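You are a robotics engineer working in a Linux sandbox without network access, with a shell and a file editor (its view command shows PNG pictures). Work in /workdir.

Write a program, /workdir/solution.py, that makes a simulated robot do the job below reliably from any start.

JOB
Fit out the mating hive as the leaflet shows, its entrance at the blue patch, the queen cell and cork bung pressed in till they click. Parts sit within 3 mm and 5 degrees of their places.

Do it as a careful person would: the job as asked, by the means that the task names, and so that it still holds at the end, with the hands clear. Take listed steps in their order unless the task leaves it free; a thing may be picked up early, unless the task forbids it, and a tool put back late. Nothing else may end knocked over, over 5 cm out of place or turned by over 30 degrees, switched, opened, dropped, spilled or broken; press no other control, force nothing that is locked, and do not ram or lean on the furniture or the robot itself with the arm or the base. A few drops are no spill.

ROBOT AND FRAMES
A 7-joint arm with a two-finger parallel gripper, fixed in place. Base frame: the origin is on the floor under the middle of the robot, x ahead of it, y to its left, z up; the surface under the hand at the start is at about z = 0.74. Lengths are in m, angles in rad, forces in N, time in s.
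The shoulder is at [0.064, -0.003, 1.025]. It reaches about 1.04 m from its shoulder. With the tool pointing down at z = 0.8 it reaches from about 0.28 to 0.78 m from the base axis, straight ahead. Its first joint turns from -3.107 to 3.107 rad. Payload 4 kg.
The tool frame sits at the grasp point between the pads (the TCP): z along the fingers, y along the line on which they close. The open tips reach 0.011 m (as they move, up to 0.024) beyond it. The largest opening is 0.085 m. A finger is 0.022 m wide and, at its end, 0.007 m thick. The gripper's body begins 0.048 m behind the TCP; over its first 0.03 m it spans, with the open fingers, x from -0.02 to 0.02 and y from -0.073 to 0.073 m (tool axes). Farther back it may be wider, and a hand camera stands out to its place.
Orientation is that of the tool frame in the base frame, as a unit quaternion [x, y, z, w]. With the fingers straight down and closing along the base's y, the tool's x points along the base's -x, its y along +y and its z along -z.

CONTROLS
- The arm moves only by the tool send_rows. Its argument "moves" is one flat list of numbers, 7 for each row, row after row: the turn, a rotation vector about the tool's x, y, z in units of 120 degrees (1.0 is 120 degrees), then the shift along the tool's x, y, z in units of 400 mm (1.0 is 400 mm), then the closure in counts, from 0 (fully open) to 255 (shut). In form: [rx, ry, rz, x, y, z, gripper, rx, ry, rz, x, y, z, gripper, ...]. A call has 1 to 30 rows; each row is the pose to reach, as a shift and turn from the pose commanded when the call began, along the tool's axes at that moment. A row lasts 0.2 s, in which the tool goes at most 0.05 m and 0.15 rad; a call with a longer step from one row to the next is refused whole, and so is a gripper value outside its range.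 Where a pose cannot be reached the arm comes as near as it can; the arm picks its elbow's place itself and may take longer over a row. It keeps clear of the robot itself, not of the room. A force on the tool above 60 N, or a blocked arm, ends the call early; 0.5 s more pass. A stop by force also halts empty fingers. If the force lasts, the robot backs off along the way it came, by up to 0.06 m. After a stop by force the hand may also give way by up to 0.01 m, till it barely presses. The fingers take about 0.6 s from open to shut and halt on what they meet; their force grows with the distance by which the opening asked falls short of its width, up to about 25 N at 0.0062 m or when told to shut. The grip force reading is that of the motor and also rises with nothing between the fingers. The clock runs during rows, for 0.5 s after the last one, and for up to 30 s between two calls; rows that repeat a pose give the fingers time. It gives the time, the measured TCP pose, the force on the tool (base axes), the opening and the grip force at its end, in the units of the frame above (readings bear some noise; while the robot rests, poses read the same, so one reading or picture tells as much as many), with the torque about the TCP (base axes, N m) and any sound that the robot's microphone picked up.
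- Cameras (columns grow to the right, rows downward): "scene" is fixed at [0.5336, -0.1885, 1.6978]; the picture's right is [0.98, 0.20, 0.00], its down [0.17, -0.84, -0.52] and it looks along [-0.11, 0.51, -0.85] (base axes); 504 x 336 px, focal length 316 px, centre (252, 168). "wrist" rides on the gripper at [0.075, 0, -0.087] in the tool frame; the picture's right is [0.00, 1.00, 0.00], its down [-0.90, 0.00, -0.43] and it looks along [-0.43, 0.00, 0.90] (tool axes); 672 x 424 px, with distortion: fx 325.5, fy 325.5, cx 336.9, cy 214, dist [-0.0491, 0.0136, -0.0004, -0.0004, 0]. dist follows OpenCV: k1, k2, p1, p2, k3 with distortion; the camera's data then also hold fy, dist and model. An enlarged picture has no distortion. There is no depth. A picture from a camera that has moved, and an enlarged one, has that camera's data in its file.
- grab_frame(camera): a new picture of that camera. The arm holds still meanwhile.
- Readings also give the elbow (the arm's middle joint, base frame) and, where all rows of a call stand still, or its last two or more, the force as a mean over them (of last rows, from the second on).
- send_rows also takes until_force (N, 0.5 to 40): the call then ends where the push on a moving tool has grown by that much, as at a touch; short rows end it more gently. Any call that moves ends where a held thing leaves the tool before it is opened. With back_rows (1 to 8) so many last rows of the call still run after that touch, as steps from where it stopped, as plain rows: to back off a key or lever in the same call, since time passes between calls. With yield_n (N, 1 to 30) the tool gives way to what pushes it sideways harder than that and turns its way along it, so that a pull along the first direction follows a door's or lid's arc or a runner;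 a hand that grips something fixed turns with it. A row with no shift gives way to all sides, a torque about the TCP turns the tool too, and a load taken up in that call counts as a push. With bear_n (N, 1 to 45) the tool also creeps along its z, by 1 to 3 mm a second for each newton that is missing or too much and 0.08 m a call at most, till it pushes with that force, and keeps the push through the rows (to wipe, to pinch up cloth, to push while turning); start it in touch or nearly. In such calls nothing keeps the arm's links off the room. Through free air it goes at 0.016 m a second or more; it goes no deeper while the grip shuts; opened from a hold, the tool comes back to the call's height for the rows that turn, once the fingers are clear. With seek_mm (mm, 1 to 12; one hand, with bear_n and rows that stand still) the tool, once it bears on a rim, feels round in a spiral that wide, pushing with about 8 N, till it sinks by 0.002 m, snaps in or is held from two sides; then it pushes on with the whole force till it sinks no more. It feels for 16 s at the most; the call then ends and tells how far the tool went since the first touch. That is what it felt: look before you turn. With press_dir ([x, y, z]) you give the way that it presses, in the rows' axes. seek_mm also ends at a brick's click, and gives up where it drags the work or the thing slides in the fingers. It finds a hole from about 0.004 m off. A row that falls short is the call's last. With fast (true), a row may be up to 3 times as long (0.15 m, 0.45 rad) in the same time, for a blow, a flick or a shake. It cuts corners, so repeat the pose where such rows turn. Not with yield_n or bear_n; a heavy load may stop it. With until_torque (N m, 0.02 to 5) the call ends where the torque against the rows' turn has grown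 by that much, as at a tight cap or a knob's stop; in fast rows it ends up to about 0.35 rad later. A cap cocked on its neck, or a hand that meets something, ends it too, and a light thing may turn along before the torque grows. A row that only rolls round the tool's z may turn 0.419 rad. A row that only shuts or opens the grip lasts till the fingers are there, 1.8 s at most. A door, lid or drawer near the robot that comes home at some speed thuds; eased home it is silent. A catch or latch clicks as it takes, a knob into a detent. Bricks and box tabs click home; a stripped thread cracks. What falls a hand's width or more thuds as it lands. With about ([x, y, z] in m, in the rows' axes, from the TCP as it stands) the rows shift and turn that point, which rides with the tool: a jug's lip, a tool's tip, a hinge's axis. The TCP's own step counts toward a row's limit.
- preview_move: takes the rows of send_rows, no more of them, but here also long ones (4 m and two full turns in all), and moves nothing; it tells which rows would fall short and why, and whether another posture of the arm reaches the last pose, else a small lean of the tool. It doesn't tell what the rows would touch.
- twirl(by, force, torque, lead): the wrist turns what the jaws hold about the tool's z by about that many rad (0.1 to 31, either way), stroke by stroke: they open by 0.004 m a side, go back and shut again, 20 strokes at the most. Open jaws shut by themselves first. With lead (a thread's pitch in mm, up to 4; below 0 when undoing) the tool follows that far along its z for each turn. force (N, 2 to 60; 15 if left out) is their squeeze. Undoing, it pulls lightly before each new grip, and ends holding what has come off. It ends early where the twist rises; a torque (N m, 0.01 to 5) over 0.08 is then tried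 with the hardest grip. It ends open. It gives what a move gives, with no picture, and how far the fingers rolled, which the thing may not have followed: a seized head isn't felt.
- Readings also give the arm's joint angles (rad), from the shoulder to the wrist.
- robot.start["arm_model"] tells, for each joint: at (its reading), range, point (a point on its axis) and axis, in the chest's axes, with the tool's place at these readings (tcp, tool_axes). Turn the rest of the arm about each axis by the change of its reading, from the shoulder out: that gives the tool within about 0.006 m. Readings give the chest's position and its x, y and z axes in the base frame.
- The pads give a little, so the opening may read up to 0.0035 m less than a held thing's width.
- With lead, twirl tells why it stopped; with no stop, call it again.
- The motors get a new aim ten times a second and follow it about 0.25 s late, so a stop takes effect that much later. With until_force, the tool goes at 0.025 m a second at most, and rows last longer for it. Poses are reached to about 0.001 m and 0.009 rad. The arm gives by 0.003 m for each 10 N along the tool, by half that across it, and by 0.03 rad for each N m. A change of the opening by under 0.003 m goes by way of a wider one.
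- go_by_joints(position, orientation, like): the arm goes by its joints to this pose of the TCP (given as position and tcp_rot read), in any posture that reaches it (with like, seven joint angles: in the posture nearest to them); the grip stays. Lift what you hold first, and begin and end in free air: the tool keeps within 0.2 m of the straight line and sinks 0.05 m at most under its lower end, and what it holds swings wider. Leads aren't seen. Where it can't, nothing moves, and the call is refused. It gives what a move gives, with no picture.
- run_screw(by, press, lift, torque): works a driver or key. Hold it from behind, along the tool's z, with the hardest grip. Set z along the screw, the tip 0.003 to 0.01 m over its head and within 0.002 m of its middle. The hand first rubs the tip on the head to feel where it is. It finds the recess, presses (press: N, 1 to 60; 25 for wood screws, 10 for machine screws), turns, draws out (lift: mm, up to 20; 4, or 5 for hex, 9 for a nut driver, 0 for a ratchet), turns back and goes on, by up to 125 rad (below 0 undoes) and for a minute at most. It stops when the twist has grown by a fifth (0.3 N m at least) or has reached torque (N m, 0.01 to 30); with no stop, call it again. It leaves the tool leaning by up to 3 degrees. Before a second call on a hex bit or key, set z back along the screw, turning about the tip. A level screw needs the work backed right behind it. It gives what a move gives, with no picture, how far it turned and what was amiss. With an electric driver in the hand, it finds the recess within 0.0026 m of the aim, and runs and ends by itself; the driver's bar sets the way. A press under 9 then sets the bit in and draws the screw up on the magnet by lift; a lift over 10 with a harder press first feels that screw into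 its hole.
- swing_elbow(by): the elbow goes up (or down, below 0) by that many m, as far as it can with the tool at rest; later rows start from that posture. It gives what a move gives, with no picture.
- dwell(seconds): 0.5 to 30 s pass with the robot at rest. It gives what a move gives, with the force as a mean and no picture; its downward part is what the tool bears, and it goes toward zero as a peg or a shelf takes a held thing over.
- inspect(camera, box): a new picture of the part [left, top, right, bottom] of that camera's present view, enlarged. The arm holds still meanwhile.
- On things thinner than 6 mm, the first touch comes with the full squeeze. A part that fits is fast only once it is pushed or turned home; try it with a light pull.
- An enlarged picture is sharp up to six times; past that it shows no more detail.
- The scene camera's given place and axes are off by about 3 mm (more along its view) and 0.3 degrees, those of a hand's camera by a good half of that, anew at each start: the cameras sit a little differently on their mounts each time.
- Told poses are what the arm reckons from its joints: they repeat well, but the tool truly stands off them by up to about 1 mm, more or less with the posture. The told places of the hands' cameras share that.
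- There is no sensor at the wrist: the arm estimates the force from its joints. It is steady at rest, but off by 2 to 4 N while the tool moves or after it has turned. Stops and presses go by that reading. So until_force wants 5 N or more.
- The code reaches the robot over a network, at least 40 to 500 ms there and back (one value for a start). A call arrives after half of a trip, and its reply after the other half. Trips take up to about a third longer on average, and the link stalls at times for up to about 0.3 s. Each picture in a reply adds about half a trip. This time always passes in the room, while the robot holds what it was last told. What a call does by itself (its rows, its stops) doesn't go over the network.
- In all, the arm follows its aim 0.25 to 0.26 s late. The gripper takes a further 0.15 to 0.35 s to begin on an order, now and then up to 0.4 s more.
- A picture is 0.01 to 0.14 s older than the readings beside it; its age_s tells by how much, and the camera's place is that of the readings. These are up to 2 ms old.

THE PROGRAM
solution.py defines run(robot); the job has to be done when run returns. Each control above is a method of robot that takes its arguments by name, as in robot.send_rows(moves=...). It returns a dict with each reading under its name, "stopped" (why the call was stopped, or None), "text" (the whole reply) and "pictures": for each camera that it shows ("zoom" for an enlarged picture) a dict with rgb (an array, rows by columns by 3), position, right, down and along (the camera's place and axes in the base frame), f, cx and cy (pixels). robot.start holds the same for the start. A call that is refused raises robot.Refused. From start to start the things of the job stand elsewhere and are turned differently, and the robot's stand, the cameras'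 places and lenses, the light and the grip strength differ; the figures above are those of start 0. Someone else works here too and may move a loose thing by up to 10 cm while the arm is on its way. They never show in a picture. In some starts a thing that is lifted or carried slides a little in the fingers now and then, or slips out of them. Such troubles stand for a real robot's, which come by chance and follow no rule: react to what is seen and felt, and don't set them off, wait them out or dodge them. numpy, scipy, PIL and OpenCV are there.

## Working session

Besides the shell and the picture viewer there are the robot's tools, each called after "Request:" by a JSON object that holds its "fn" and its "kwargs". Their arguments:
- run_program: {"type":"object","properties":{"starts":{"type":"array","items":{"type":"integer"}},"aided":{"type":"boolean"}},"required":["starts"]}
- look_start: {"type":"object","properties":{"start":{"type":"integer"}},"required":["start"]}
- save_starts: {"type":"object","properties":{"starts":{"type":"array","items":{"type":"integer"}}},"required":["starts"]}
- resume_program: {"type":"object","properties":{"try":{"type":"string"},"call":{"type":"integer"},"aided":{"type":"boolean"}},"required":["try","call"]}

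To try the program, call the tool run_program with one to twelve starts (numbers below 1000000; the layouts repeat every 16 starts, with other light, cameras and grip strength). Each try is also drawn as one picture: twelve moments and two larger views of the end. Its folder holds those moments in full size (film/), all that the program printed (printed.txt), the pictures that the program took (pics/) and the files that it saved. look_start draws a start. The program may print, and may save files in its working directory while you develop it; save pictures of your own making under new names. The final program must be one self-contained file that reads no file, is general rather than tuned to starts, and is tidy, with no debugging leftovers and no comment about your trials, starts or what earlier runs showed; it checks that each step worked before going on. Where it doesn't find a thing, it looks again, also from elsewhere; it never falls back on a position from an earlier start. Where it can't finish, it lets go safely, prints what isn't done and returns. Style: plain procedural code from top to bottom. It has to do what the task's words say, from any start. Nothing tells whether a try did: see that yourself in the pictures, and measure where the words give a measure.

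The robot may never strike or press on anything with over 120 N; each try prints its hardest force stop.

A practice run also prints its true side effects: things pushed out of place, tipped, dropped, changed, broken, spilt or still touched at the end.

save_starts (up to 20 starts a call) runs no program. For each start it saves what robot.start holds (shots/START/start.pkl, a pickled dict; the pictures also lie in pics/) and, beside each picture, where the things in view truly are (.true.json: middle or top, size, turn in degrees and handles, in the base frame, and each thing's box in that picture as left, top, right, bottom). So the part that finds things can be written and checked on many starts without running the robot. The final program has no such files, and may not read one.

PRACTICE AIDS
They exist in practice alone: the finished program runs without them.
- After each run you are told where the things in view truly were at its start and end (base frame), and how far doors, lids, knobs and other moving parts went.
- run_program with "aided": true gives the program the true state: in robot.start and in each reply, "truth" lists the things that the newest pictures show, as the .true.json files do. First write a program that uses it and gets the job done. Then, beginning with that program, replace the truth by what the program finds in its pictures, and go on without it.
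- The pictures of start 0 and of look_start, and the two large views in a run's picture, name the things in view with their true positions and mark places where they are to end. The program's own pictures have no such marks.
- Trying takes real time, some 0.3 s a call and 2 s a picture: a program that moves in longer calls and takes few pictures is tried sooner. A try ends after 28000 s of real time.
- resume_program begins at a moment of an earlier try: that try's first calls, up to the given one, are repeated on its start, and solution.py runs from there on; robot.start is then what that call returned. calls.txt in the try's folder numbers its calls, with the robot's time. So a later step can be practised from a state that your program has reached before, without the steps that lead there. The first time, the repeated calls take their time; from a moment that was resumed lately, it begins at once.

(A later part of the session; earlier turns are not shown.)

View /workdir/tmp/a.png

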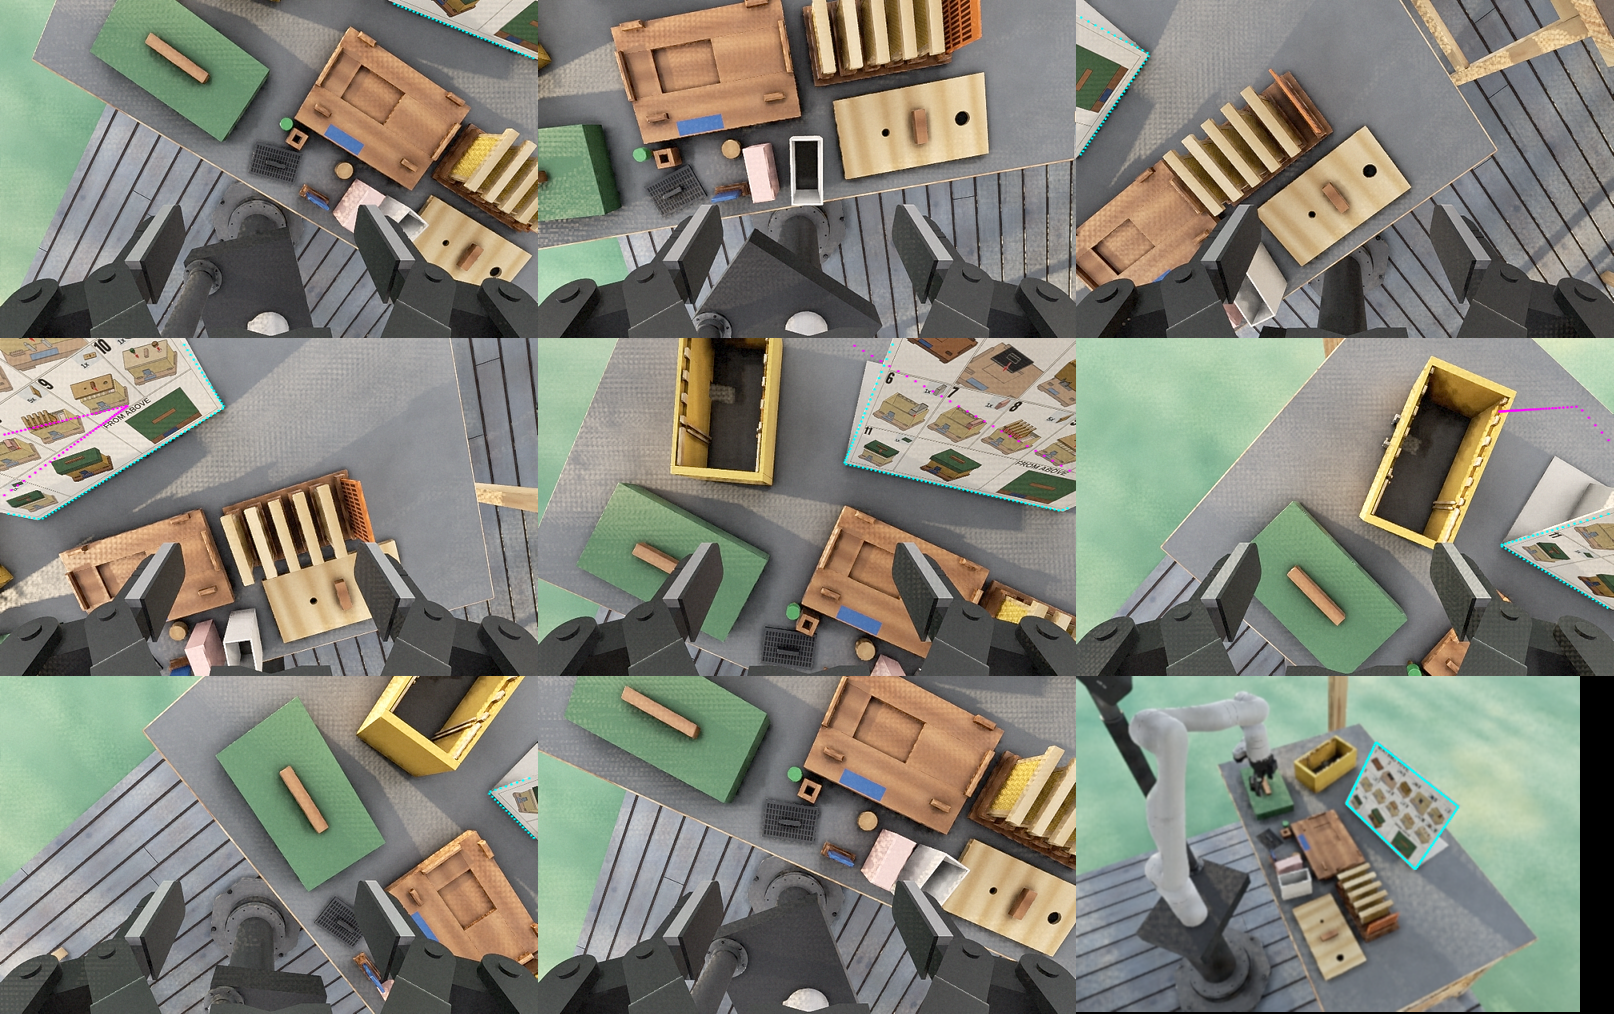

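```bash
cd /workdir && ls dev tmp runs && wc -l dev/*.py && cat dev/mk.sh && cat dev/p1.py
```

```text
dev:
e1.py
e2.py
e3.py
e4.py
e5.py
e6.py
e7.py
hooks.py
lib0.py
meas.py
mk.sh
off.py
p1.py
p2.py
p3.py
p4.py
p5.py
p6.py

runs:
002_start1
003_start0
004_start0
005_start2
006_start2
007_start15
008_start2
008_start4
009_start16
009_start17
009_start18
009_start19
009_start20
009_start21
009_start22
009_start23
010_start24
010_start25
010_start26
010_start27
010_start28
010_start29
010_start30
010_start31
011_start27
012_start27
013_start22
013_start27
014_start32
014_start34
015_start33
015_start35
015_start36
015_start37
015_start38
015_start39
015_start42
015_start47

tmp:
a.png
all.png
b.png
bodypar.pkl
bundle.py
cal.pkl
cal2.pkl
cal3.pkl
floorpar.pkl
lay.pkl
lay.py
log.sh
m.py
mont.py
moves.py
plan.py
pm.py
show.py
srch.py
t.py
t2.py
    18 dev/e1.py
    34 dev/e2.py
    36 dev/e3.py
    32 dev/e4.py
    33 dev/e5.py
    32 dev/e6.py
    39 dev/e7.py
    44 dev/hooks.py
    45 dev/lib0.py
   105 dev/meas.py
    88 dev/off.py
   378 dev/p1.py
   182 dev/p2.py
   189 dev/p3.py
   241 dev/p4.py
   189 dev/p5.py
   258 dev/p6.py
  1943 total
#!/bin/bash
cd /workdir; cat dev/p[0-9].py "$@" dev/hooks.py > solution.py; python3 -c "import solution"
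"""Fit out the mating hive as its leaflet shows.

Every part has a small model (solids and edges).  The models are searched for
and fitted in the hand camera's pictures: on the table before a part is picked
up, in the fingers before it is put in, and in the hive afterwards.

Lengths are in mm and angles in degrees.  A pose is a 4 x 4 matrix.  A part's
own frame lies in the middle of its foot.  The hive's frame lies on the floor
board under the middle of the body, x toward the feeder, -y toward the entrance.
"""
import cv2
import numpy as np
from scipy.ndimage import gaussian_filter1d
from scipy.optimize import least_squares
from scipy.spatial import ConvexHull
from scipy.spatial.transform import Rotation

# What is known about the robot and the things while the program runs.
state = {}


# ---------------------------------------------------------------- poses

def shift(x=0.0, y=0.0, z=0.0):
    pose = np.eye(4)
    pose[:3, 3] = x, y, z
    return pose


def turn(x=0.0, y=0.0, z=0.0):
    pose = np.eye(4)
    pose[:3, :3] = cv2.Rodrigues(np.radians([x, y, z]).astype(float))[0]
    return pose


def inverse(pose):
    return np.linalg.inv(pose)


def apply(pose, points):
    return np.asarray(points, float) @ pose[:3, :3].T + pose[:3, 3]


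def rotation_of(pose):
    return Rotation.from_matrix(pose[:3, :3]).as_rotvec(degrees=True)


def length(vectors):
    return np.linalg.norm(vectors, axis=-1)


def unit(vectors):
    return np.asarray(vectors, float) / (length(vectors)[..., None] + 1e-12)


def heading(vector):
    return float(np.degrees(np.arctan2(vector[1], vector[0])))


def angle_between(a, b):
    return float(np.degrees(np.arccos(np.clip(unit(a) @ unit(b), -1, 1))))


def wrap(angle):
    return (angle + 180.0) % 360.0 - 180.0


def sin(angle):
    return np.sin(np.radians(angle))


def cos(angle):
    return np.cos(np.radians(angle))


def blend(a, b, share):
    pose = a @ turn(*(rotation_of(inverse(a) @ b) * share))
    pose[:3, 3] += (b[:3, 3] - a[:3, 3]) * share
    return pose


UP = np.array([0.0, 0.0, 1.0])
DOWN = turn(x=180)
TABLE = 740.0
FLOOR_HEIGHT = 30.0


# ---------------------------------------------------------------- shapes

def rectangle(x0, x1, y0, y1, z):
    return np.array([(x0, y0, z), (x1, y0, z), (x1, y1, z), (x0, y1, z)], float)


def centred(half_x, half_y, z, x=0.0, y=0.0):
    return rectangle(x - half_x, x + half_x, y - half_y, y + half_y, z)


def circle(radius, z, x=0.0, count=32):
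    angles = np.linspace(0, 360, count, endpoint=False)
    return np.stack([x + radius * cos(angles), radius * sin(angles), np.full(count, z)], 1)


def outline(*rings):
    return [(a, b) for ring in rings for a, b in zip(ring, np.roll(ring, -1, 0))]


def cage(low, high):
    return outline(low, high) + list(zip(low, high))


def solid(*rings):
    """A convex solid: its corners and the planes of its faces."""
    corners = np.concatenate(rings)
    planes = np.unique(ConvexHull(corners).equations.round(5), axis=0)
    return {"corners": corners, "planes": planes}


def depth_in(piece, points):
    """How deep the points lie in a solid; below 0 outside it."""
    return -(points @ piece["planes"][:, :3].T + piece["planes"][:, 3]).max(1)


def box(x0, x1, y0, y1, z0, z1):
    return solid(rectangle(x0, x1, y0, y1, z0), rectangle(x0, x1, y0, y1, z1))


def drum(radius, z0, z1):
    return solid(circle(radius, z0, count=16), circle(radius, z1, count=16))


def dotted(edges, spacing):
    """Points along edges, with the edges' directions."""
    points, ways = [np.zeros((0, 3))], [np.zeros((0, 3))]
    for a, b in np.array(edges, float).reshape(-1, 2, 3):
        count = max(1, int(length(b - a) / spacing))
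        points.append(a + (b - a) * (np.arange(count)[:, None] + 0.5) / count)
        ways.append(np.tile(unit(b - a), (count, 1)))
    return np.concatenate(points), np.concatenate(ways)


def model(solids, edges=(), spacing=2.5, barrels=(), details=()):
    """Barrels (radius, z0, z1) are round sides, whose outline depends on the eye.  Details show only from near."""
    corners = np.concatenate([piece["corners"] for piece in solids])
    low, high = corners.min(0), corners.max(0)
    filling = np.random.default_rng(0).uniform(low, high, (1500, 3))
    inside = np.any([depth_in(piece, filling) > 0 for piece in solids], 0)
    return {"solids": solids, "dots": dotted(edges, spacing), "near dots": dotted([*edges, *details], spacing),
            "spacing": spacing, "barrels": barrels, "corners": corners, "low": low, "high": high,
            "middle": (low + high) / 2, "size": length(high - low), "filling": filling[inside][:200]}


def floor_model():
    cleats = [box(x - 4, x + 4, -40, 40, 0, 10) for x in (-135, 135)]
    cleats += [box(x - 18, x + 18, y - 4, y + 4, 0, 10) for x in (-102, 102) for y in (-73, 73)]
    edges = outline(rectangle(-141, 141, -113, 79, 0), rectangle(-75, 5, -111, -86, 0), centred(50.8, 35.8, 0, x=-35))
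    board = [box(-141, 141, -113, 79, -30, -6), box(-141, -86, -113, 79, -9, 0), box(16, 141, -113, 79, -9, 0),
             box(-141, 141, -113, -36, -9, 0), box(-141, 141, 36, 79, -9, 0)]
    return model(board + cleats, edges)


def grille_model():
    slots = [centred(1.87, 4.2, 4, x=5.95 * (i - 7.5), y=10.1 * (j - 2.5)) for i in range(16) for j in range(6)]
    return model([box(-50, 50, -35, 35, 0, 4), box(-20, 20, -4, 4, 3, 17)],
                 outline(centred(50, 35, 4)) + outline(centred(18, 4, 16))[::2], details=outline(*slots[::5]))


def body_model():
    solids = [box(-130, -119, -68, 68, 0, 100), box(119, 130, -68, 68, 0, 100)]
    edges = cage(centred(130, 68, 0), centred(130, 68, 100)) + outline(centred(119, 62, 100))
    spacers = [(x - 6.8, x + 6.8) for x in (-82.5, -49.5, -16.5, 16.5)] + [(-119, -108.7), (42.7, 54.5), (61, 119)]
    for side in (-1, 1):
        solids += [box(-130, 130, 62 * side, 68 * side, 0, 100), box(-130, 130, 56 * side, 68 * side, 0, 88)]
        edges += [((-119, 56 * side, z), (119, 56 * side, z)) for z in (0, 88)]
        for x0, x1 in spacers:
            solids.append(box(x0, x1, 56 * side, 63 * side, 87, 97))
            edges += outline(rectangle(x0, x1, 56 * side, 62 * side, 96.5))[0:2]
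            edges += [((x0, 56 * side, 96.5), (x0, 62 * side, 96.5))]
            edges += [((x, 56 * side, 88), (x, 56 * side, 96.5)) for x in (x0, x1)]
        for x0 in (51, 60.5):
            solids.append(box(x0, x0 + 4, 51 * side, 57 * side, 0, 86))
            edges += [((x, 51 * side, 0), (x, 51 * side, 83)) for x in (x0, x0 + 4)]
        solids.append(box(-35 + 22.7 * side, -35 + 28 * side, -78, -67, 0, 25))
        solids.append(box(-35 + 17 * side, -35 + 28 * side, -78, -75, 0, 25))
        edges += outline(rectangle(-35 + 17 * side, -35 + 28 * side, -78, -75, 25))
        edges += [((119 * side, -56, 0), (119 * side, 56, 0))]
    return model(solids, edges, spacing=2.8)


def slab_model(half_x, half_y, height, bevel, spacing):
    """An upright block with bevels round its top and its foot."""
    foot, top = centred(half_x - bevel, half_y - bevel, 0), centred(half_x - bevel, half_y - bevel, height)
    low, high = centred(half_x, half_y, bevel), centred(half_x, half_y, height - bevel)
    return model([solid(foot, low, high, top)], cage(low, high), spacing, details=outline(top))


def tub_model():
    solids = [box(-25, 25, -53, 53, 0, 3)]
    for side in (-1, 1):
        solids += [box(22 * side, 25 * side, -53, 53, 0, 92), box(-25, 25, 50 * side, 53 * side, 0, 92)]
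    return model(solids, cage(centred(25, 53, 0), centred(25, 53, 92)) + cage(centred(22, 50, 3), centred(22, 50, 92)))


def frame_model():
    edges = outline(centred(9, 61, 79.5)) + outline(centred(9, 57, 70))[1::2] + cage(centred(6, 50, 0), centred(6, 50, 70))
    edges += [((x, y, 6), (x, y, 70)) for x in (-6, 6) for y in (-42, 42)]
    return model([box(-9, 9, -61, 61, 70, 80), box(-6, 6, -50, 50, 0, 72)], edges, spacing=2.0)


def crown_model():
    edges = outline(centred(135, 73, 12), centred(10, 30, 26, x=10), circle(7.35, 12, x=-49.5), circle(13.2, 12, x=91))
    return model([box(-135, 135, -73, 73, 0, 12), box(0, 20, -30, 30, 10, 26)], edges)


def roof_model():
    edges = cage(centred(143, 81, 0), centred(143, 81, 42)) + outline(centred(60, 10, 58))
    return model([box(-143, 143, -81, 81, 0, 42), box(-60, 60, -10, 10, 40, 58)], edges)


def bung_model():
    return model([drum(17, 6, 19), drum(16, 8, 20), drum(12.5, 0, 8)],
                 outline(circle(17, 19), circle(17, 6), circle(11.5, 0)),
                 spacing=1.5, barrels=[(17, 6, 19)], details=outline(circle(16, 20)))


def cell_model():
    edges = outline(circle(12, 37), circle(12, 24), circle(7, 18, count=16),
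                    circle(5, 16, count=16), circle(3, 0, count=12))
    return model([drum(12, 24, 37), drum(11, 26, 38), drum(7, 18, 28), drum(5, 5, 20), drum(3, 0, 7)], edges,
                 spacing=1.1, barrels=[(12, 24, 37), (7, 18, 24), (5, 5, 16)], details=outline(circle(11, 38)))


def leaflet_model():
    low, high = rectangle(-210, 210, -96.5, 96.5, 0), rectangle(-210, 210, 37, 40, 265)
    return model([solid(low, high)], outline(np.array([low[0], low[1], high[1], high[0]])), spacing=8)


def block_model():
    """The block that is meant to hold the queen cell."""
    return model([box(-16, 16, -16, 16, 0, 27)], outline(centred(16, 16, 27), centred(7.5, 7.5, 27)), spacing=2.0)


def pads_model():
    """The pads of the wide open fingers, in the tool's frame."""
    edges = []
    for side in (-1, 1):
        edges += [((x, y * side, -26), (x, y * side, 6)) for x, y in ((11, 44.19), (11, 49.31), (-11, 42.64))]
        edges += [((-x, 42.64 * side, z), (x, 42.64 * side, z)) for x, z in ((6, 11), (10, -26.5))]
        edges += [((11, 44.5 * side, -26.5), (11, 49 * side, -26.5))]
    return model([box(-11, 11, 42.64 * side, 49.31 * side, -26.5, 11) for side in (-1, 1)], edges, spacing=1.0)


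MODELS = {"floor": floor_model(), "grille": grille_model(), "body": body_model(),
          "gate": slab_model(22, 3, 52, 1, 1.0), "excluder": slab_model(2, 54.5, 96, 0.7, 2.0),
          "tub": tub_model(), "fondant": slab_model(18, 45, 80, 2.7, 2.0), "frame": frame_model(),
          "crown": crown_model(), "bung": bung_model(), "cell": cell_model(), "roof": roof_model(),
          "leaflet": leaflet_model(), "block": block_model(), "pads": pads_model(),
          "rack": model([box(-25, 25, -68, 68, -8, 0), box(-11, 11, -58, 58, -2, 20)]),
          "stand": model([box(-27, 27, -8, 8, -5, 19)]),
          "robot": model([drum(62, 0, 400), box(-200, 130, -160, 160, -50, 10)])}


# How the frames and the excluder stand in their rack.
RACK = {**{f"frame {k + 1}": shift(40 * k - 80) for k in range(5)}, "excluder": shift(124.7) @ turn(y=3)}
MODELS["combs"] = model([solid(apply(pose, piece["corners"])) for name, pose in RACK.items()
                         for piece in MODELS[name.split()[0]]["solids"]],
                        outline(*(centred(9, 61, 80, x=40 * k - 80) for k in range(5)), centred(2, 54.5, 96, x=129.7)))

# Ranges of hue, saturation and brightness.
COLOURS = {"floor": ((16, 33), (0.36, 0.8), (0.2, 1)), "grille": ((0, 360), (0, 0.4), (0, 0.36)),
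           "body": ((29, 56), (0.42, 1), (0.15, 1)), "gate": ((200, 240), (0.28, 1), (0.15, 1)),
           "excluder": ((10, 34), (0.42, 1), (0.15, 1)), "tub": ((0, 360), (0, 0.27), (0.33, 1)),
           "fondant": ((-50, 34), (0, 0.47), (0.45, 1)), "frame": ((27, 54), (0.17, 0.9), (0.2, 1)),
           "crown": ((27, 53), (0.17, 0.66), (0.25, 1)), "bung": ((24, 43), (0.3, 0.73), (0.22, 1)),
           "cell": ((75, 155), (0.33, 1), (0.08, 1)), "roof": ((72, 158), (0.18, 0.6), (0.15, 1)),
           "combs": ((20, 54), (0.17, 0.9), (0.2, 1)), "leaflet": ((0, 360), (0, 0.3), (0.36, 1)), "block": ((12, 34), (0.4, 1), (0.08, 1))}


def kind_of(name):
    return name.split()[0]


def model_of(name):
    return MODELS[kind_of(name)]


def corners_of(name, pose):
    return apply(pose, model_of(name)["corners"])


def middle_of(name, pose):
    return apply(pose, model_of(name)["middle"])


def resting(name, attitude, height):
    """The pose in which a thing with that attitude rests at a height, with its middle over the origin."""
    x, y, _ = middle_of(name, attitude)
    return shift(-x, -y, height - corners_of(name, attitude)[:, 2].min()) @ attitude


def tip_reach(opening):
    """How far the finger tips stand beyond the TCP."""
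    return -32.6 + np.sqrt(57.15 ** 2 - (opening / 2 - 4.9) ** 2)


def hand_model(opening):
    """The gripper with camera and wrist in the tool's frame; 'skin' are points on it."""
    opening = int(round(opening))
    hands = state.setdefault("hands", {})
    if opening not in hands:
        pad, tip = opening / 2, tip_reach(opening)
        swing = 33 - np.degrees(np.arcsin((pad - 5.2) / 57.3))
        knuckle, knuckle_z = 30.6 + 31.8 * cos(swing), -83.5 + 31.8 * sin(swing)
        pieces = [(circle(30, -62, count=12) * (0.7, 1.3, 1), circle(40, -85, count=12), 12),
                  (centred(20, 20, -48), centred(20, 38, -70), 10),
                  (circle(40, -85, count=12), circle(48, -150, count=12), 20),
                  (circle(48, -150, count=12), circle(55, -350, count=12), 30),
                  (rectangle(58, 94, -22, 22, -78), rectangle(58, 106, -22, 22, -120), 12),
                  (rectangle(40, 76, -47, 47, -125), rectangle(40, 76, -47, 47, -170), 20),
                  (rectangle(-60, -35, -25, 25, -87), rectangle(-60, -35, -25, 25, -135), 14)]
        for side in (-1, 1):
            for half, (a0, a1, za), (b0, b1, zb), spacing in (
                    (11, (pad, pad + 7, tip), (pad, pad + 7, tip - 38), 3),
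                    (7, (pad + 6, pad + 11.5, tip - 6), (pad + 6, pad + 14, tip - 11), 3),
                    (7, (pad + 6, pad + 14, tip - 11), (pad + 6, pad + 15, tip - 38), 5),
                    (14, (pad + 2, pad + 16, tip - 36), (pad + 2, pad + 33, tip - 56), 7),
                    (19.5, (pad + 2, pad + 14, tip - 39), (7, 19, -77), 7),
                    (14, (pad + 18, pad + 32, tip - 50), (knuckle - 7, knuckle + 6.5, knuckle_z + 2), 7),
                    (14, (35, knuckle + 6.5, knuckle_z + 2), (35, knuckle + 5, knuckle_z - 7), 9)):
                pieces.append((rectangle(-half, half, a0 * side, a1 * side, za),
                               rectangle(-half, half, b0 * side, b1 * side, zb), spacing))
        hands[opening] = model([solid(a, b) for a, b, _ in pieces])
        hands[opening]["fingers"] = model(hands[opening]["solids"][7:])
        hands[opening]["skin"] = np.concatenate(
            [hands[opening]["corners"]] + [dotted(cage(a, b), spacing)[0] for a, b, spacing in pieces])
    return hands[opening]


def skin_of(name):
    """Points on the box round a part."""
    (x0, y0, z0), (x1, y1, z1) = model_of(name)["low"], model_of(name)["high"]
    low, high = rectangle(x0, x1, y0, y1, z0), rectangle(x0, x1, y0, y1, z1)
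    ribs = [((x, y0, z0), (x, y1, z0)) for x in np.arange(x0, x1, 25)]
    return np.concatenate([low, high, dotted(cage(low, high) + ribs, 10)[0]])


def clearance(points, skip=(), enough=25.0):
    """The least distance from the points to the known things, up to enough."""
    least = enough
    for name, pose in state["places"].items():
        if name in skip:
            continue
        shape = model_of(name)
        local = apply(inverse(pose), points)
        local = local[((local > shape["low"] - least) & (local < shape["high"] + least)).all(1)]
        for piece in shape["solids"] if len(local) else ():
            least = min(least, -depth_in(piece, local).max())
    return least


def hidden(eye, points, screens):
    """Which points lie behind one of the screens, given as (model, pose, growth)."""
    behind = np.zeros(len(points), bool)
    for shape, pose, growth in screens:
        back = inverse(pose)
        local, origin = apply(back, points), apply(back, eye)
        ways = origin - local + 1e-9
        near, far = (shape["low"] - 2 - local) / ways, (shape["high"] + 2 - local) / ways
        chosen = np.flatnonzero(np.maximum(np.minimum(near, far).max(1), 0) < np.maximum(near, far).min(1))
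        for piece in shape["solids"] if len(chosen) else ():
            normals, offsets = piece["planes"][:, :3], piece["planes"][:, 3] - growth
            rate = ways[chosen] @ normals.T + 1e-12
            crossing = -(local[chosen] @ normals.T + offsets) / rate
            enters = np.where(rate < 0, crossing, 0).max(1).clip(0)
            leaves = np.where(rate > 0, crossing, 1).min(1).clip(None, 1)
            behind[chosen[enters < leaves]] = True
    return behind
```

```bash
cd /workdir && cat dev/p2.py dev/p3.py
```

```text
# ---------------------------------------------------------------- pictures

MOUNT = shift(75, 0, -87) @ turn(y=-25.5) @ turn(z=90)


def view_of(picture):
    """A picture without distortion, with the pose that its camera is told to have."""
    rgb, focal = np.ascontiguousarray(picture["rgb"]), picture["f"]
    centre = np.array([picture["cx"], picture["cy"]]) - 0.5
    if picture.get("dist") is not None:
        lens = np.array([[focal, 0, centre[0]], [0, focal, centre[1]], [0, 0, 1]])
        rgb = cv2.undistort(rgb, lens, np.array(picture["dist"], float))
    told = shift(*(np.array(picture["position"]) * 1000))
    told[:3, :3] = Rotation.from_matrix(np.array([picture["right"], picture["down"], picture["along"]]).T).as_matrix()
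    smooth = cv2.GaussianBlur(rgb.astype(np.float32), (0, 0), 0.8)
    return {"rgb": smooth, "focal": focal, "centre": centre, "size": np.array(rgb.shape[1::-1]),
            "camera": told, "screens": []}


def project(view, points):
    local = apply(inverse(view["camera"]), points)
    depth = np.maximum(local[..., 2], 1.0)
    return local[..., :2] / depth[..., None] * view["focal"] + view["centre"], depth


def in_frame(view, pixels, border=4):
    return ((pixels > border) & (pixels < view["size"] - 1 - border)).all(-1)


def sample(image, pixels):
    pixels = pixels.astype(np.float32)
    return cv2.remap(image, pixels[..., 0], pixels[..., 1], cv2.INTER_LINEAR, borderMode=cv2.BORDER_REPLICATE)


def snap(points=None, margin=12.0):
    """A picture from the hand, enlarged round the given points."""
    lens = dict(state["lens"], camera=state["tool"] @ state["mount"])
    size, half, middle = lens["size"], lens["size"] / 2, lens["size"] / 2
    if points is not None:
        pixels, depth = project(lens, points)
        spare = (margin * lens["focal"] / depth)[:, None]
        low, high = (pixels - spare).min(0).clip(0, size), (pixels + spare).max(0).clip(0, size)
        half = size / 2 * np.clip(((high - low) / size).max(), 0.22, 1.0)
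        middle = np.clip((low + high) / 2, half, size - half)
    corners = [int(round(value)) for value in (*(middle - half), *(middle + half))]
    take_readings(state["robot"].dwell(seconds=0.5))
    view = view_of(state["robot"].inspect(camera="wrist", box=corners)["pictures"]["zoom"])
    state["tool"][:3, :3] = (view["camera"] @ inverse(MOUNT))[:3, :3]
    view["tool"] = state["tool"]
    view["camera"] = view["tool"] @ state["mount"]
    view["screens"] = [(hand_model(state["opening"])["fingers"], view["tool"], 1.0)]
    return view


def screens_for(name):
    return [(model_of(other), pose, -0.4) for other, pose in state["places"].items() if other != name]


def visible_dots(name, pose, view, screens):
    """The points on a thing's edges that the view shows, and the edges' directions."""
    shape, eye = model_of(name), view["camera"][:3, 3]
    local_eye = apply(inverse(pose), eye)
    points, ways = shape["near dots" if view["focal"] > 2 * length(local_eye - shape["middle"]) else "dots"]
    for radius, z0, z1 in shape["barrels"]:
        if length(local_eye[:2]) > 2 * radius:
            spread = np.degrees(np.arccos(radius / length(local_eye[:2])))
            sides = [[(radius * cos(a), radius * sin(a), z) for z in (z0, z1)]
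                     for a in (heading(local_eye) - spread, heading(local_eye) + spread)]
            more = dotted(sides, shape["spacing"])
            points, ways = np.concatenate([points, more[0]]), np.concatenate([ways, more[1]])
    points, ways = apply(pose, points), ways @ pose[:3, :3].T
    keep = in_frame(view, project(view, points)[0]) & (length(np.cross(ways, unit(points - eye))) > 0.1)
    points, ways = points[keep], ways[keep]
    keep = ~hidden(eye, points, [(shape, pose, -0.4)] + view["screens"] + screens)
    return points[keep], ways[keep]


def edge_profiles(view, points, ways, pivot, spread, reach):
    """Look for edges across each model edge, and tell how the pose moves it."""
    pixels, depth = project(view, points)
    step = project(view, points + 0.1 * ways)[0] - pixels
    along = unit(step)
    across = along[:, ::-1] * (1, -1)
    rays = (pixels - view["centre"]) / view["focal"]
    pull = np.c_[across, -(across * rays).sum(1)] * (view["focal"] / depth)[:, None] @ view["camera"][:3, :3].T
    twist = np.cross(points - pivot[:3, 3], pull) * np.pi / 180
    slopes = np.c_[pull @ pivot[:3, :3], twist @ pivot[:3, :3]] * spread
    half = int(np.clip(reach * np.percentile(length(slopes), 90) + 6, 6, 90))
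    offsets = np.arange(-half - 2, half + 3, dtype=float)
    lines = pixels[:, None] + across[:, None] * offsets[None, :, None]
    strip = sum(sample(view["rgb"], lines + along[:, None] * k) for k in (-3, -1.5, 0, 1.5, 3)) / 5
    rise = length(strip[:, 2:] - strip[:, :-2])
    left, here, right = rise[:, :-2], rise[:, 1:-1], rise[:, 2:]
    faint = 2.0 + 0.02 * strip[:, 2:-2].mean(2) + 1.2 * np.median(rise)
    strength = here ** 2 / (here ** 2 + faint ** 2) * ((here > left) & (here >= right)) * in_frame(view, lines[:, 2:-2], 2)
    exact = offsets[2:-2] + (0.5 * (left - right) / np.minimum(left - 2 * here + right, -1e-6)).clip(-0.5, 0.5)
    return {"slopes": slopes, "strength": strength, "exact": exact, "half": half,
            "scale": np.median(length(pull)), "share": (length(step) * 10 / length(pull)).clip(0.3, 1)}


def pull_to_edges(profiles, moves, home, blurs, trust):
    """Let trial moves of a pose slide to the nearest edges; gives moves, scores and the best one's firmness."""
    for blur in blurs:
        tables = []
        for found in profiles:
            sigma = max(0.7, blur * found["scale"])
            weight = gaussian_filter1d(found["strength"], sigma, axis=1, mode="constant")
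            target = gaussian_filter1d(found["strength"] * found["exact"], sigma, axis=1, mode="constant")
            tables.append((sigma, weight * sigma * 2.507, target / (weight + 1e-9)))
        for _ in range(3):
            firmness = np.tile(np.eye(6), (len(moves), 1, 1))
            drift = np.tile(home, (len(moves), 1))
            matched = np.zeros(len(moves))
            for found, (sigma, weight, target) in zip(profiles, tables):
                slopes, rows = found["slopes"], np.arange(len(found["slopes"]))
                columns = np.rint(moves @ slopes.T + found["half"]).astype(int).clip(0, 2 * found["half"])
                near = weight[rows, columns]
                matched += near.clip(0, 1) @ found["share"]
                near = near / (near + 0.3) * found["share"] * trust / sigma ** 2
                firmness += (near @ (slopes[:, :, None] * slopes[:, None]).reshape(-1, 36)).reshape(-1, 6, 6)
                drift += (near * target[rows, columns]) @ slopes
            moves = np.linalg.solve(firmness, drift[..., None])[..., 0]
    best = np.argmax(matched * trust * 3 - 0.5 * ((moves - home) ** 2).sum(1))
    return moves[best], matched[best] / sum(found["share"].sum() for found in profiles), firmness[best]


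def fit(name, pose, views, spread, pivot=None, screens=None):
    """Fit a thing's edges to the views.

    spread is how far the pose may be off: along and about the axes of the pivot.
    Gives the pose, the share of its edges that were found, and its firmness.
    """
    spread = np.maximum(np.array(spread, float), 1e-3)
    shape = model_of(name)
    pivot = shift(*apply(pose, shape["middle"])) if pivot is None else pivot
    screens = screens_for(name) if screens is None else screens
    trust = shape["spacing"] / 20
    widest = max(spread[:3].max(), np.radians(spread[3:].max()) * shape["size"] / 2)
    starts = np.random.default_rng(0).normal(size=(80, 6)) * np.linspace(0, 1.6, 80)[:, None] ** 0.5
    total, support, firmness = np.zeros(6), 0.0, np.eye(6)
    for moves, reach, first_blur in ((starts, 3.0, 0.3 * widest), (0.15 * starts[::4], 0.6, 0.05 * widest),
                                     (starts[:1], 0.1, 0.0)):
        dots = [(view, *visible_dots(name, pose, view, screens)) for view in views]
        profiles = [edge_profiles(*seen, pivot, spread, reach) for seen in dots if len(seen[1]) > 5]
        if not profiles:
            return pose, 0.0, firmness
        blurs = [first_blur * 0.6 ** k for k in range(8) if first_blur * 0.6 ** k > 0.3] + [0.25]
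        move, support, firmness = pull_to_edges(profiles, moves, -total, blurs, trust)
        total = total + move
        moved = pivot @ shift(*(move * spread)[:3]) @ turn(*(move * spread)[3:])
        pose, pivot = moved @ inverse(pivot) @ pose, moved
    return pose, support, firmness / np.outer(spread, spread)


def solve_mount(views, hive):
    """The camera's true place on the hand and the hive's pose, from views of the pads and the floor board."""
    on_hand = [dict(view, camera=MOUNT, screens=[]) for view in views]
    pose, _, firmness = fit("pads", np.eye(4), on_hand, (2, 2, 3, 0.4, 0.4, 0.4), screens=[])
    sightings = [("pads", np.eye(4), inverse(MOUNT) @ pose, np.linalg.inv(firmness))]
    for view in views:
        pose, support, firmness = fit("floor", hive, [view], (5, 5, 5, 1, 1, 1))
        if support > 0.5:
            doubt = np.linalg.inv(firmness) + np.diag([0.25, 0.25, 0.3, 0.15, 0.15, 0.05]) ** 2
            sightings.append(("floor", view["tool"], inverse(view["camera"]) @ pose, doubt))

    def poses(values):
        return MOUNT @ shift(*values[:3]) @ turn(*values[3:6]), shift(*values[6:9]) @ turn(z=values[9])

    def misfit(values):
        mount, floor = poses(values)
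        errors = [values[:6] / (2, 2, 3, 0.15, 0.15, 0.15)]
        for name, tool, seen, doubt in sightings:
            middle = shift(*MODELS[name]["middle"])
            found, wanted = tool @ mount @ seen @ middle, floor @ middle if name == "floor" else middle
            error = np.r_[found[:3, 3] - wanted[:3, 3], rotation_of(found @ inverse(wanted))]
            errors.append(np.linalg.solve(np.linalg.cholesky(doubt), error))
        return np.concatenate(errors)

    first = np.r_[np.zeros(6), hive[:3, 3], heading(hive[:3, 0])]
    return poses(least_squares(misfit, first, loss="soft_l1", f_scale=2).x)


# ---------------------------------------------------------------- moving the arm

SHOULDER = np.array([60.0, 0.0, 1025.0])
UPPER_ARM, FOREARM, HAND = 421.0, 314.5, 309.5


def take_readings(reply):
    tool = shift(*(np.array(reply["position"]) * 1000))
    tool[:3, :3] = Rotation.from_quat(reply["tcp_rot"]).as_matrix()
    state.update(tool=tool, opening=reply["opening"] * 1000, joints=reply["joint angles"],
                 force=np.array(reply["wrist_force"]), reply=reply)
    if any(line.startswith("heard") and ("snap" in line or "click" in line) for line in reply["text"].splitlines()):
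        state["clicked"] = True


def posture(pose):
    """Joint angles for a pose with the elbow up, or None out of reach."""
    wrist = pose[:3, 3] - HAND * pose[:3, 2] - SHOULDER
    span = length(wrist)
    if not 250 < span < 726 or length(wrist[:2]) < 150:
        return None
    rise = 90 - angle_between(wrist, UP)
    shoulder = 90 - rise - np.degrees(np.arccos((UPPER_ARM ** 2 + span ** 2 - FOREARM ** 2) / (2 * UPPER_ARM * span)))
    elbow = np.degrees(np.arccos((span ** 2 - UPPER_ARM ** 2 - FOREARM ** 2) / (2 * UPPER_ARM * FOREARM)))
    local = turn(y=-shoulder - elbow) @ turn(z=-heading(wrist)) @ pose
    bend = angle_between(local[:3, 2], UP)
    if bend > 113:
        return None
    return np.array([heading(wrist), shoulder, 0, elbow, -heading(local[:3, 2]), bend,
                     wrap(heading(pose[:3, 0]) - heading(wrist))])


def polar(pose):
    """A pose as bearing, radius, height, roll, and lean across and along the radius."""
    spoke = pose[:3, 3] - SHOULDER
    local = turn(z=-heading(spoke)) @ pose
    lean = unit(np.cross(-UP, local[:3, 2])) * angle_between(-UP, local[:3, 2])
    roll = heading((turn(*-lean) @ local)[:3, 0])
    return np.array([heading(spoke), length(spoke[:2]), pose[2, 3], roll, lean[0], lean[1]])


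def from_polar(values):
    bearing, radius, height, roll, lean_x, lean_y = values
    return (shift(*SHOULDER[:2]) @ turn(z=bearing) @ shift(radius, 0, height)
            @ turn(lean_x, lean_y) @ turn(z=roll) @ DOWN)


def send(poses, **options):
    """Send the tool through the poses.  Gives why it stopped early, or None."""
    for first in range(0, len(poses), 30):
        batch, moves = poses[first:first + 30], []
        for pose in batch:
            step = inverse(state["aim"]) @ pose
            moves += [*(rotation_of(step) / 120), *(step[:3, 3] / 400), state["closure"]]
        take_readings(state["robot"].send_rows(moves=[float(value) for value in moves], **options))
        if state["reply"]["stopped"]:
            line = [blend(a, b, share) for a, b in zip([state["aim"]] + batch, batch) for share in np.linspace(0, 1, 60)]
            nearest = min(line, key=lambda pose: pose_gap(pose, state["tool"]))
            state["aim"] = nearest if pose_gap(nearest, state["tool"]) < 3 else state["tool"]
            return state["reply"]["stopped"]
        state["aim"] = batch[-1]
    return None


def pose_gap(a, b):
    """How far apart two poses are; a degree counts as 2 mm."""
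    return float(np.hypot(length(a[:3, 3] - b[:3, 3]), 2 * length(rotation_of(inverse(a) @ b))))


def paced(path, stride):
    """Rows along a path that start and end gently."""
    cost = np.cumsum([0] + [max(length(a[:3, 3] - b[:3, 3]) / stride, length(rotation_of(inverse(a) @ b)) / 7.5, 1e-6)
                            for a, b in zip(path, path[1:])])
    count = 1
    while True:
        speeds = np.minimum(np.minimum(np.arange(count) + 1, count - np.arange(count)) / 3, 1)
        if speeds.sum() >= cost[-1]:
            break
        count += 1
    marks = np.interp(np.cumsum(speeds) / speeds.sum() * cost[-1], cost, np.arange(len(path)))
    legs = np.minimum(marks.astype(int), len(path) - 2)
    return [blend(path[leg], path[leg + 1], mark - leg) for leg, mark in zip(legs, marks)]


def move(pose, stride=25.0, rest=0, **options):
    """Go straight to a pose."""
    return send(paced([state["aim"], pose], stride) + [pose] * rest, **options)


def feel(pose, force=7.0, stride=4.0):
    """Go slowly toward a pose till something pushes back."""
    count = int(np.ceil(pose_gap(state["aim"], pose) / stride + 1e-6))
    return send([blend(state["aim"], pose, (k + 1) / count) for k in range(count)], until_force=force)


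def grip(opening):
    state["closure"] = float(np.clip(255 * (1 - opening / 85), 0, 255))
    send([state["aim"]] * 2)


def moving_skin():
    """Points on the hand and on what it holds, in the tool's frame."""
    skin = hand_model(max(state["opening"], 85 * (1 - state["closure"] / 255)))["skin"][::3]
    if state["held"]:
        name, in_hand = state["held"]
        skin = np.concatenate([skin, apply(in_hand, skin_of(name))])
    return skin


def route(goal):
    """A free path to the goal: up, round the robot, and down."""
    start, end, skin = polar(state["aim"]), polar(goal), moving_skin()
    roll = np.degrees(state["joints"][6])
    start[3] = roll + wrap(start[3] - roll)
    if abs(start[3] + wrap(end[3] - start[3])) < 195:
        end[3] = start[3] + wrap(end[3] - start[3])
    for margin in (15, 8, 3):
        for lift in (0, 20, 45, 70, 100, 140, 190, 250):
            for radius in (900, 600, 500, 420):
                corners = np.array([start, start, start, end, end, end])
                corners[1:5, 2] = max(start[2], end[2]) + lift
                corners[2:4, 1] = corners[2:4, 1].clip(None, radius)
                for k in (1, 4):
                    while posture(from_polar(corners[k])) is None and corners[k, 2] > corners[0 if k == 1 else 5, 2]:
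                        corners[k, 2] -= 10
                path, free = [state["aim"]], True
                for leg, (a, b) in enumerate(zip(corners, corners[1:])):
                    count = int(np.ceil((np.abs(b - a) / (2.5, 20, 20, 6, 5, 5)).max()))
                    for k in range(count if free else 0):
                        path.append(from_polar(a + (b - a) * (k + 1) / count))
                        if leg in (1, 2, 3) and (posture(path[-1]) is None
                                                 or clearance(apply(path[-1], skin), enough=margin) < margin):
                            free = False
                            break
                if free:
                    return path + [goal]
    return None


def go_by_joints(pose):
    """Let the arm find a fresh posture with the elbow up."""
    like = np.radians(posture(pose)).clip(-2.9, 2.9)
    try:
        take_readings(state["robot"].go_by_joints(
            position=(pose[:3, 3] / 1000).tolist(), like=like.tolist(),
            orientation=Rotation.from_matrix(pose[:3, :3]).as_quat().tolist()))
    except state["robot"].Refused:
        return False
    state["aim"] = state["tool"] if state["reply"]["stopped"] else pose
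    return not state["reply"]["stopped"]


def travel(goal, opening=None):
    """Go to a pose through free air, and tell whether the tool got there."""
    if opening is not None:
        state["closure"] = 255 * (1 - opening / 85)
    for _ in range(3):
        path = [state["aim"], goal] if pose_gap(state["aim"], goal) < 12 else route(goal)
        if path is None:
            return False
        if send(paced(path, 30.0 if state["held"] else 45.0) + [goal] * 2):
            return False
        if abs(np.degrees(state["joints"][2])) > 25 and abs(np.degrees(state["joints"][6])) < 135:
            take_readings(state["robot"].swing_elbow(by=0.4))
            dbg('  elbow', np.degrees(state["joints"]).round(), brief(inverse(goal) @ state["tool"]))
        if pose_gap(state["tool"], goal) < 2:
            return True
        state["aim"] = state["tool"]
    return False


def viewpoint(target, distance, direction=UP, aim=10.0):
    """A tool pose from which the camera sees the target from about the given direction."""
    inward = unit(np.r_[SHOULDER[:2] - target[:2], 0])
    roll_now, choices = polar(state["aim"])[3], []
    for slant in (0, 0.15, -0.15, 0.3, -0.3, 0.5, 0.8):
        ray = -unit(unit(direction) + slant * inward)
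        lean = turn(*(unit(np.cross(-UP, ray)) * angle_between(-UP, ray)))
        for roll in range(-120, 121, 15):
            camera = shift(*(target - distance * ray)) @ lean @ turn(z=heading(-inward) + roll - 90) @ DOWN @ turn(x=-aim)
            pose = camera @ inverse(state["mount"])
            if posture(pose) is not None:
                choices.append((200 * abs(slant) + 0.1 * abs(roll - roll_now) + angle_between(pose[:3, 2], -UP), pose))
    for _, pose in sorted(choices, key=lambda choice: choice[0]):
        if clearance(apply(pose, hand_model(85)["skin"][::3])) > 20:
            return pose
    return None
```

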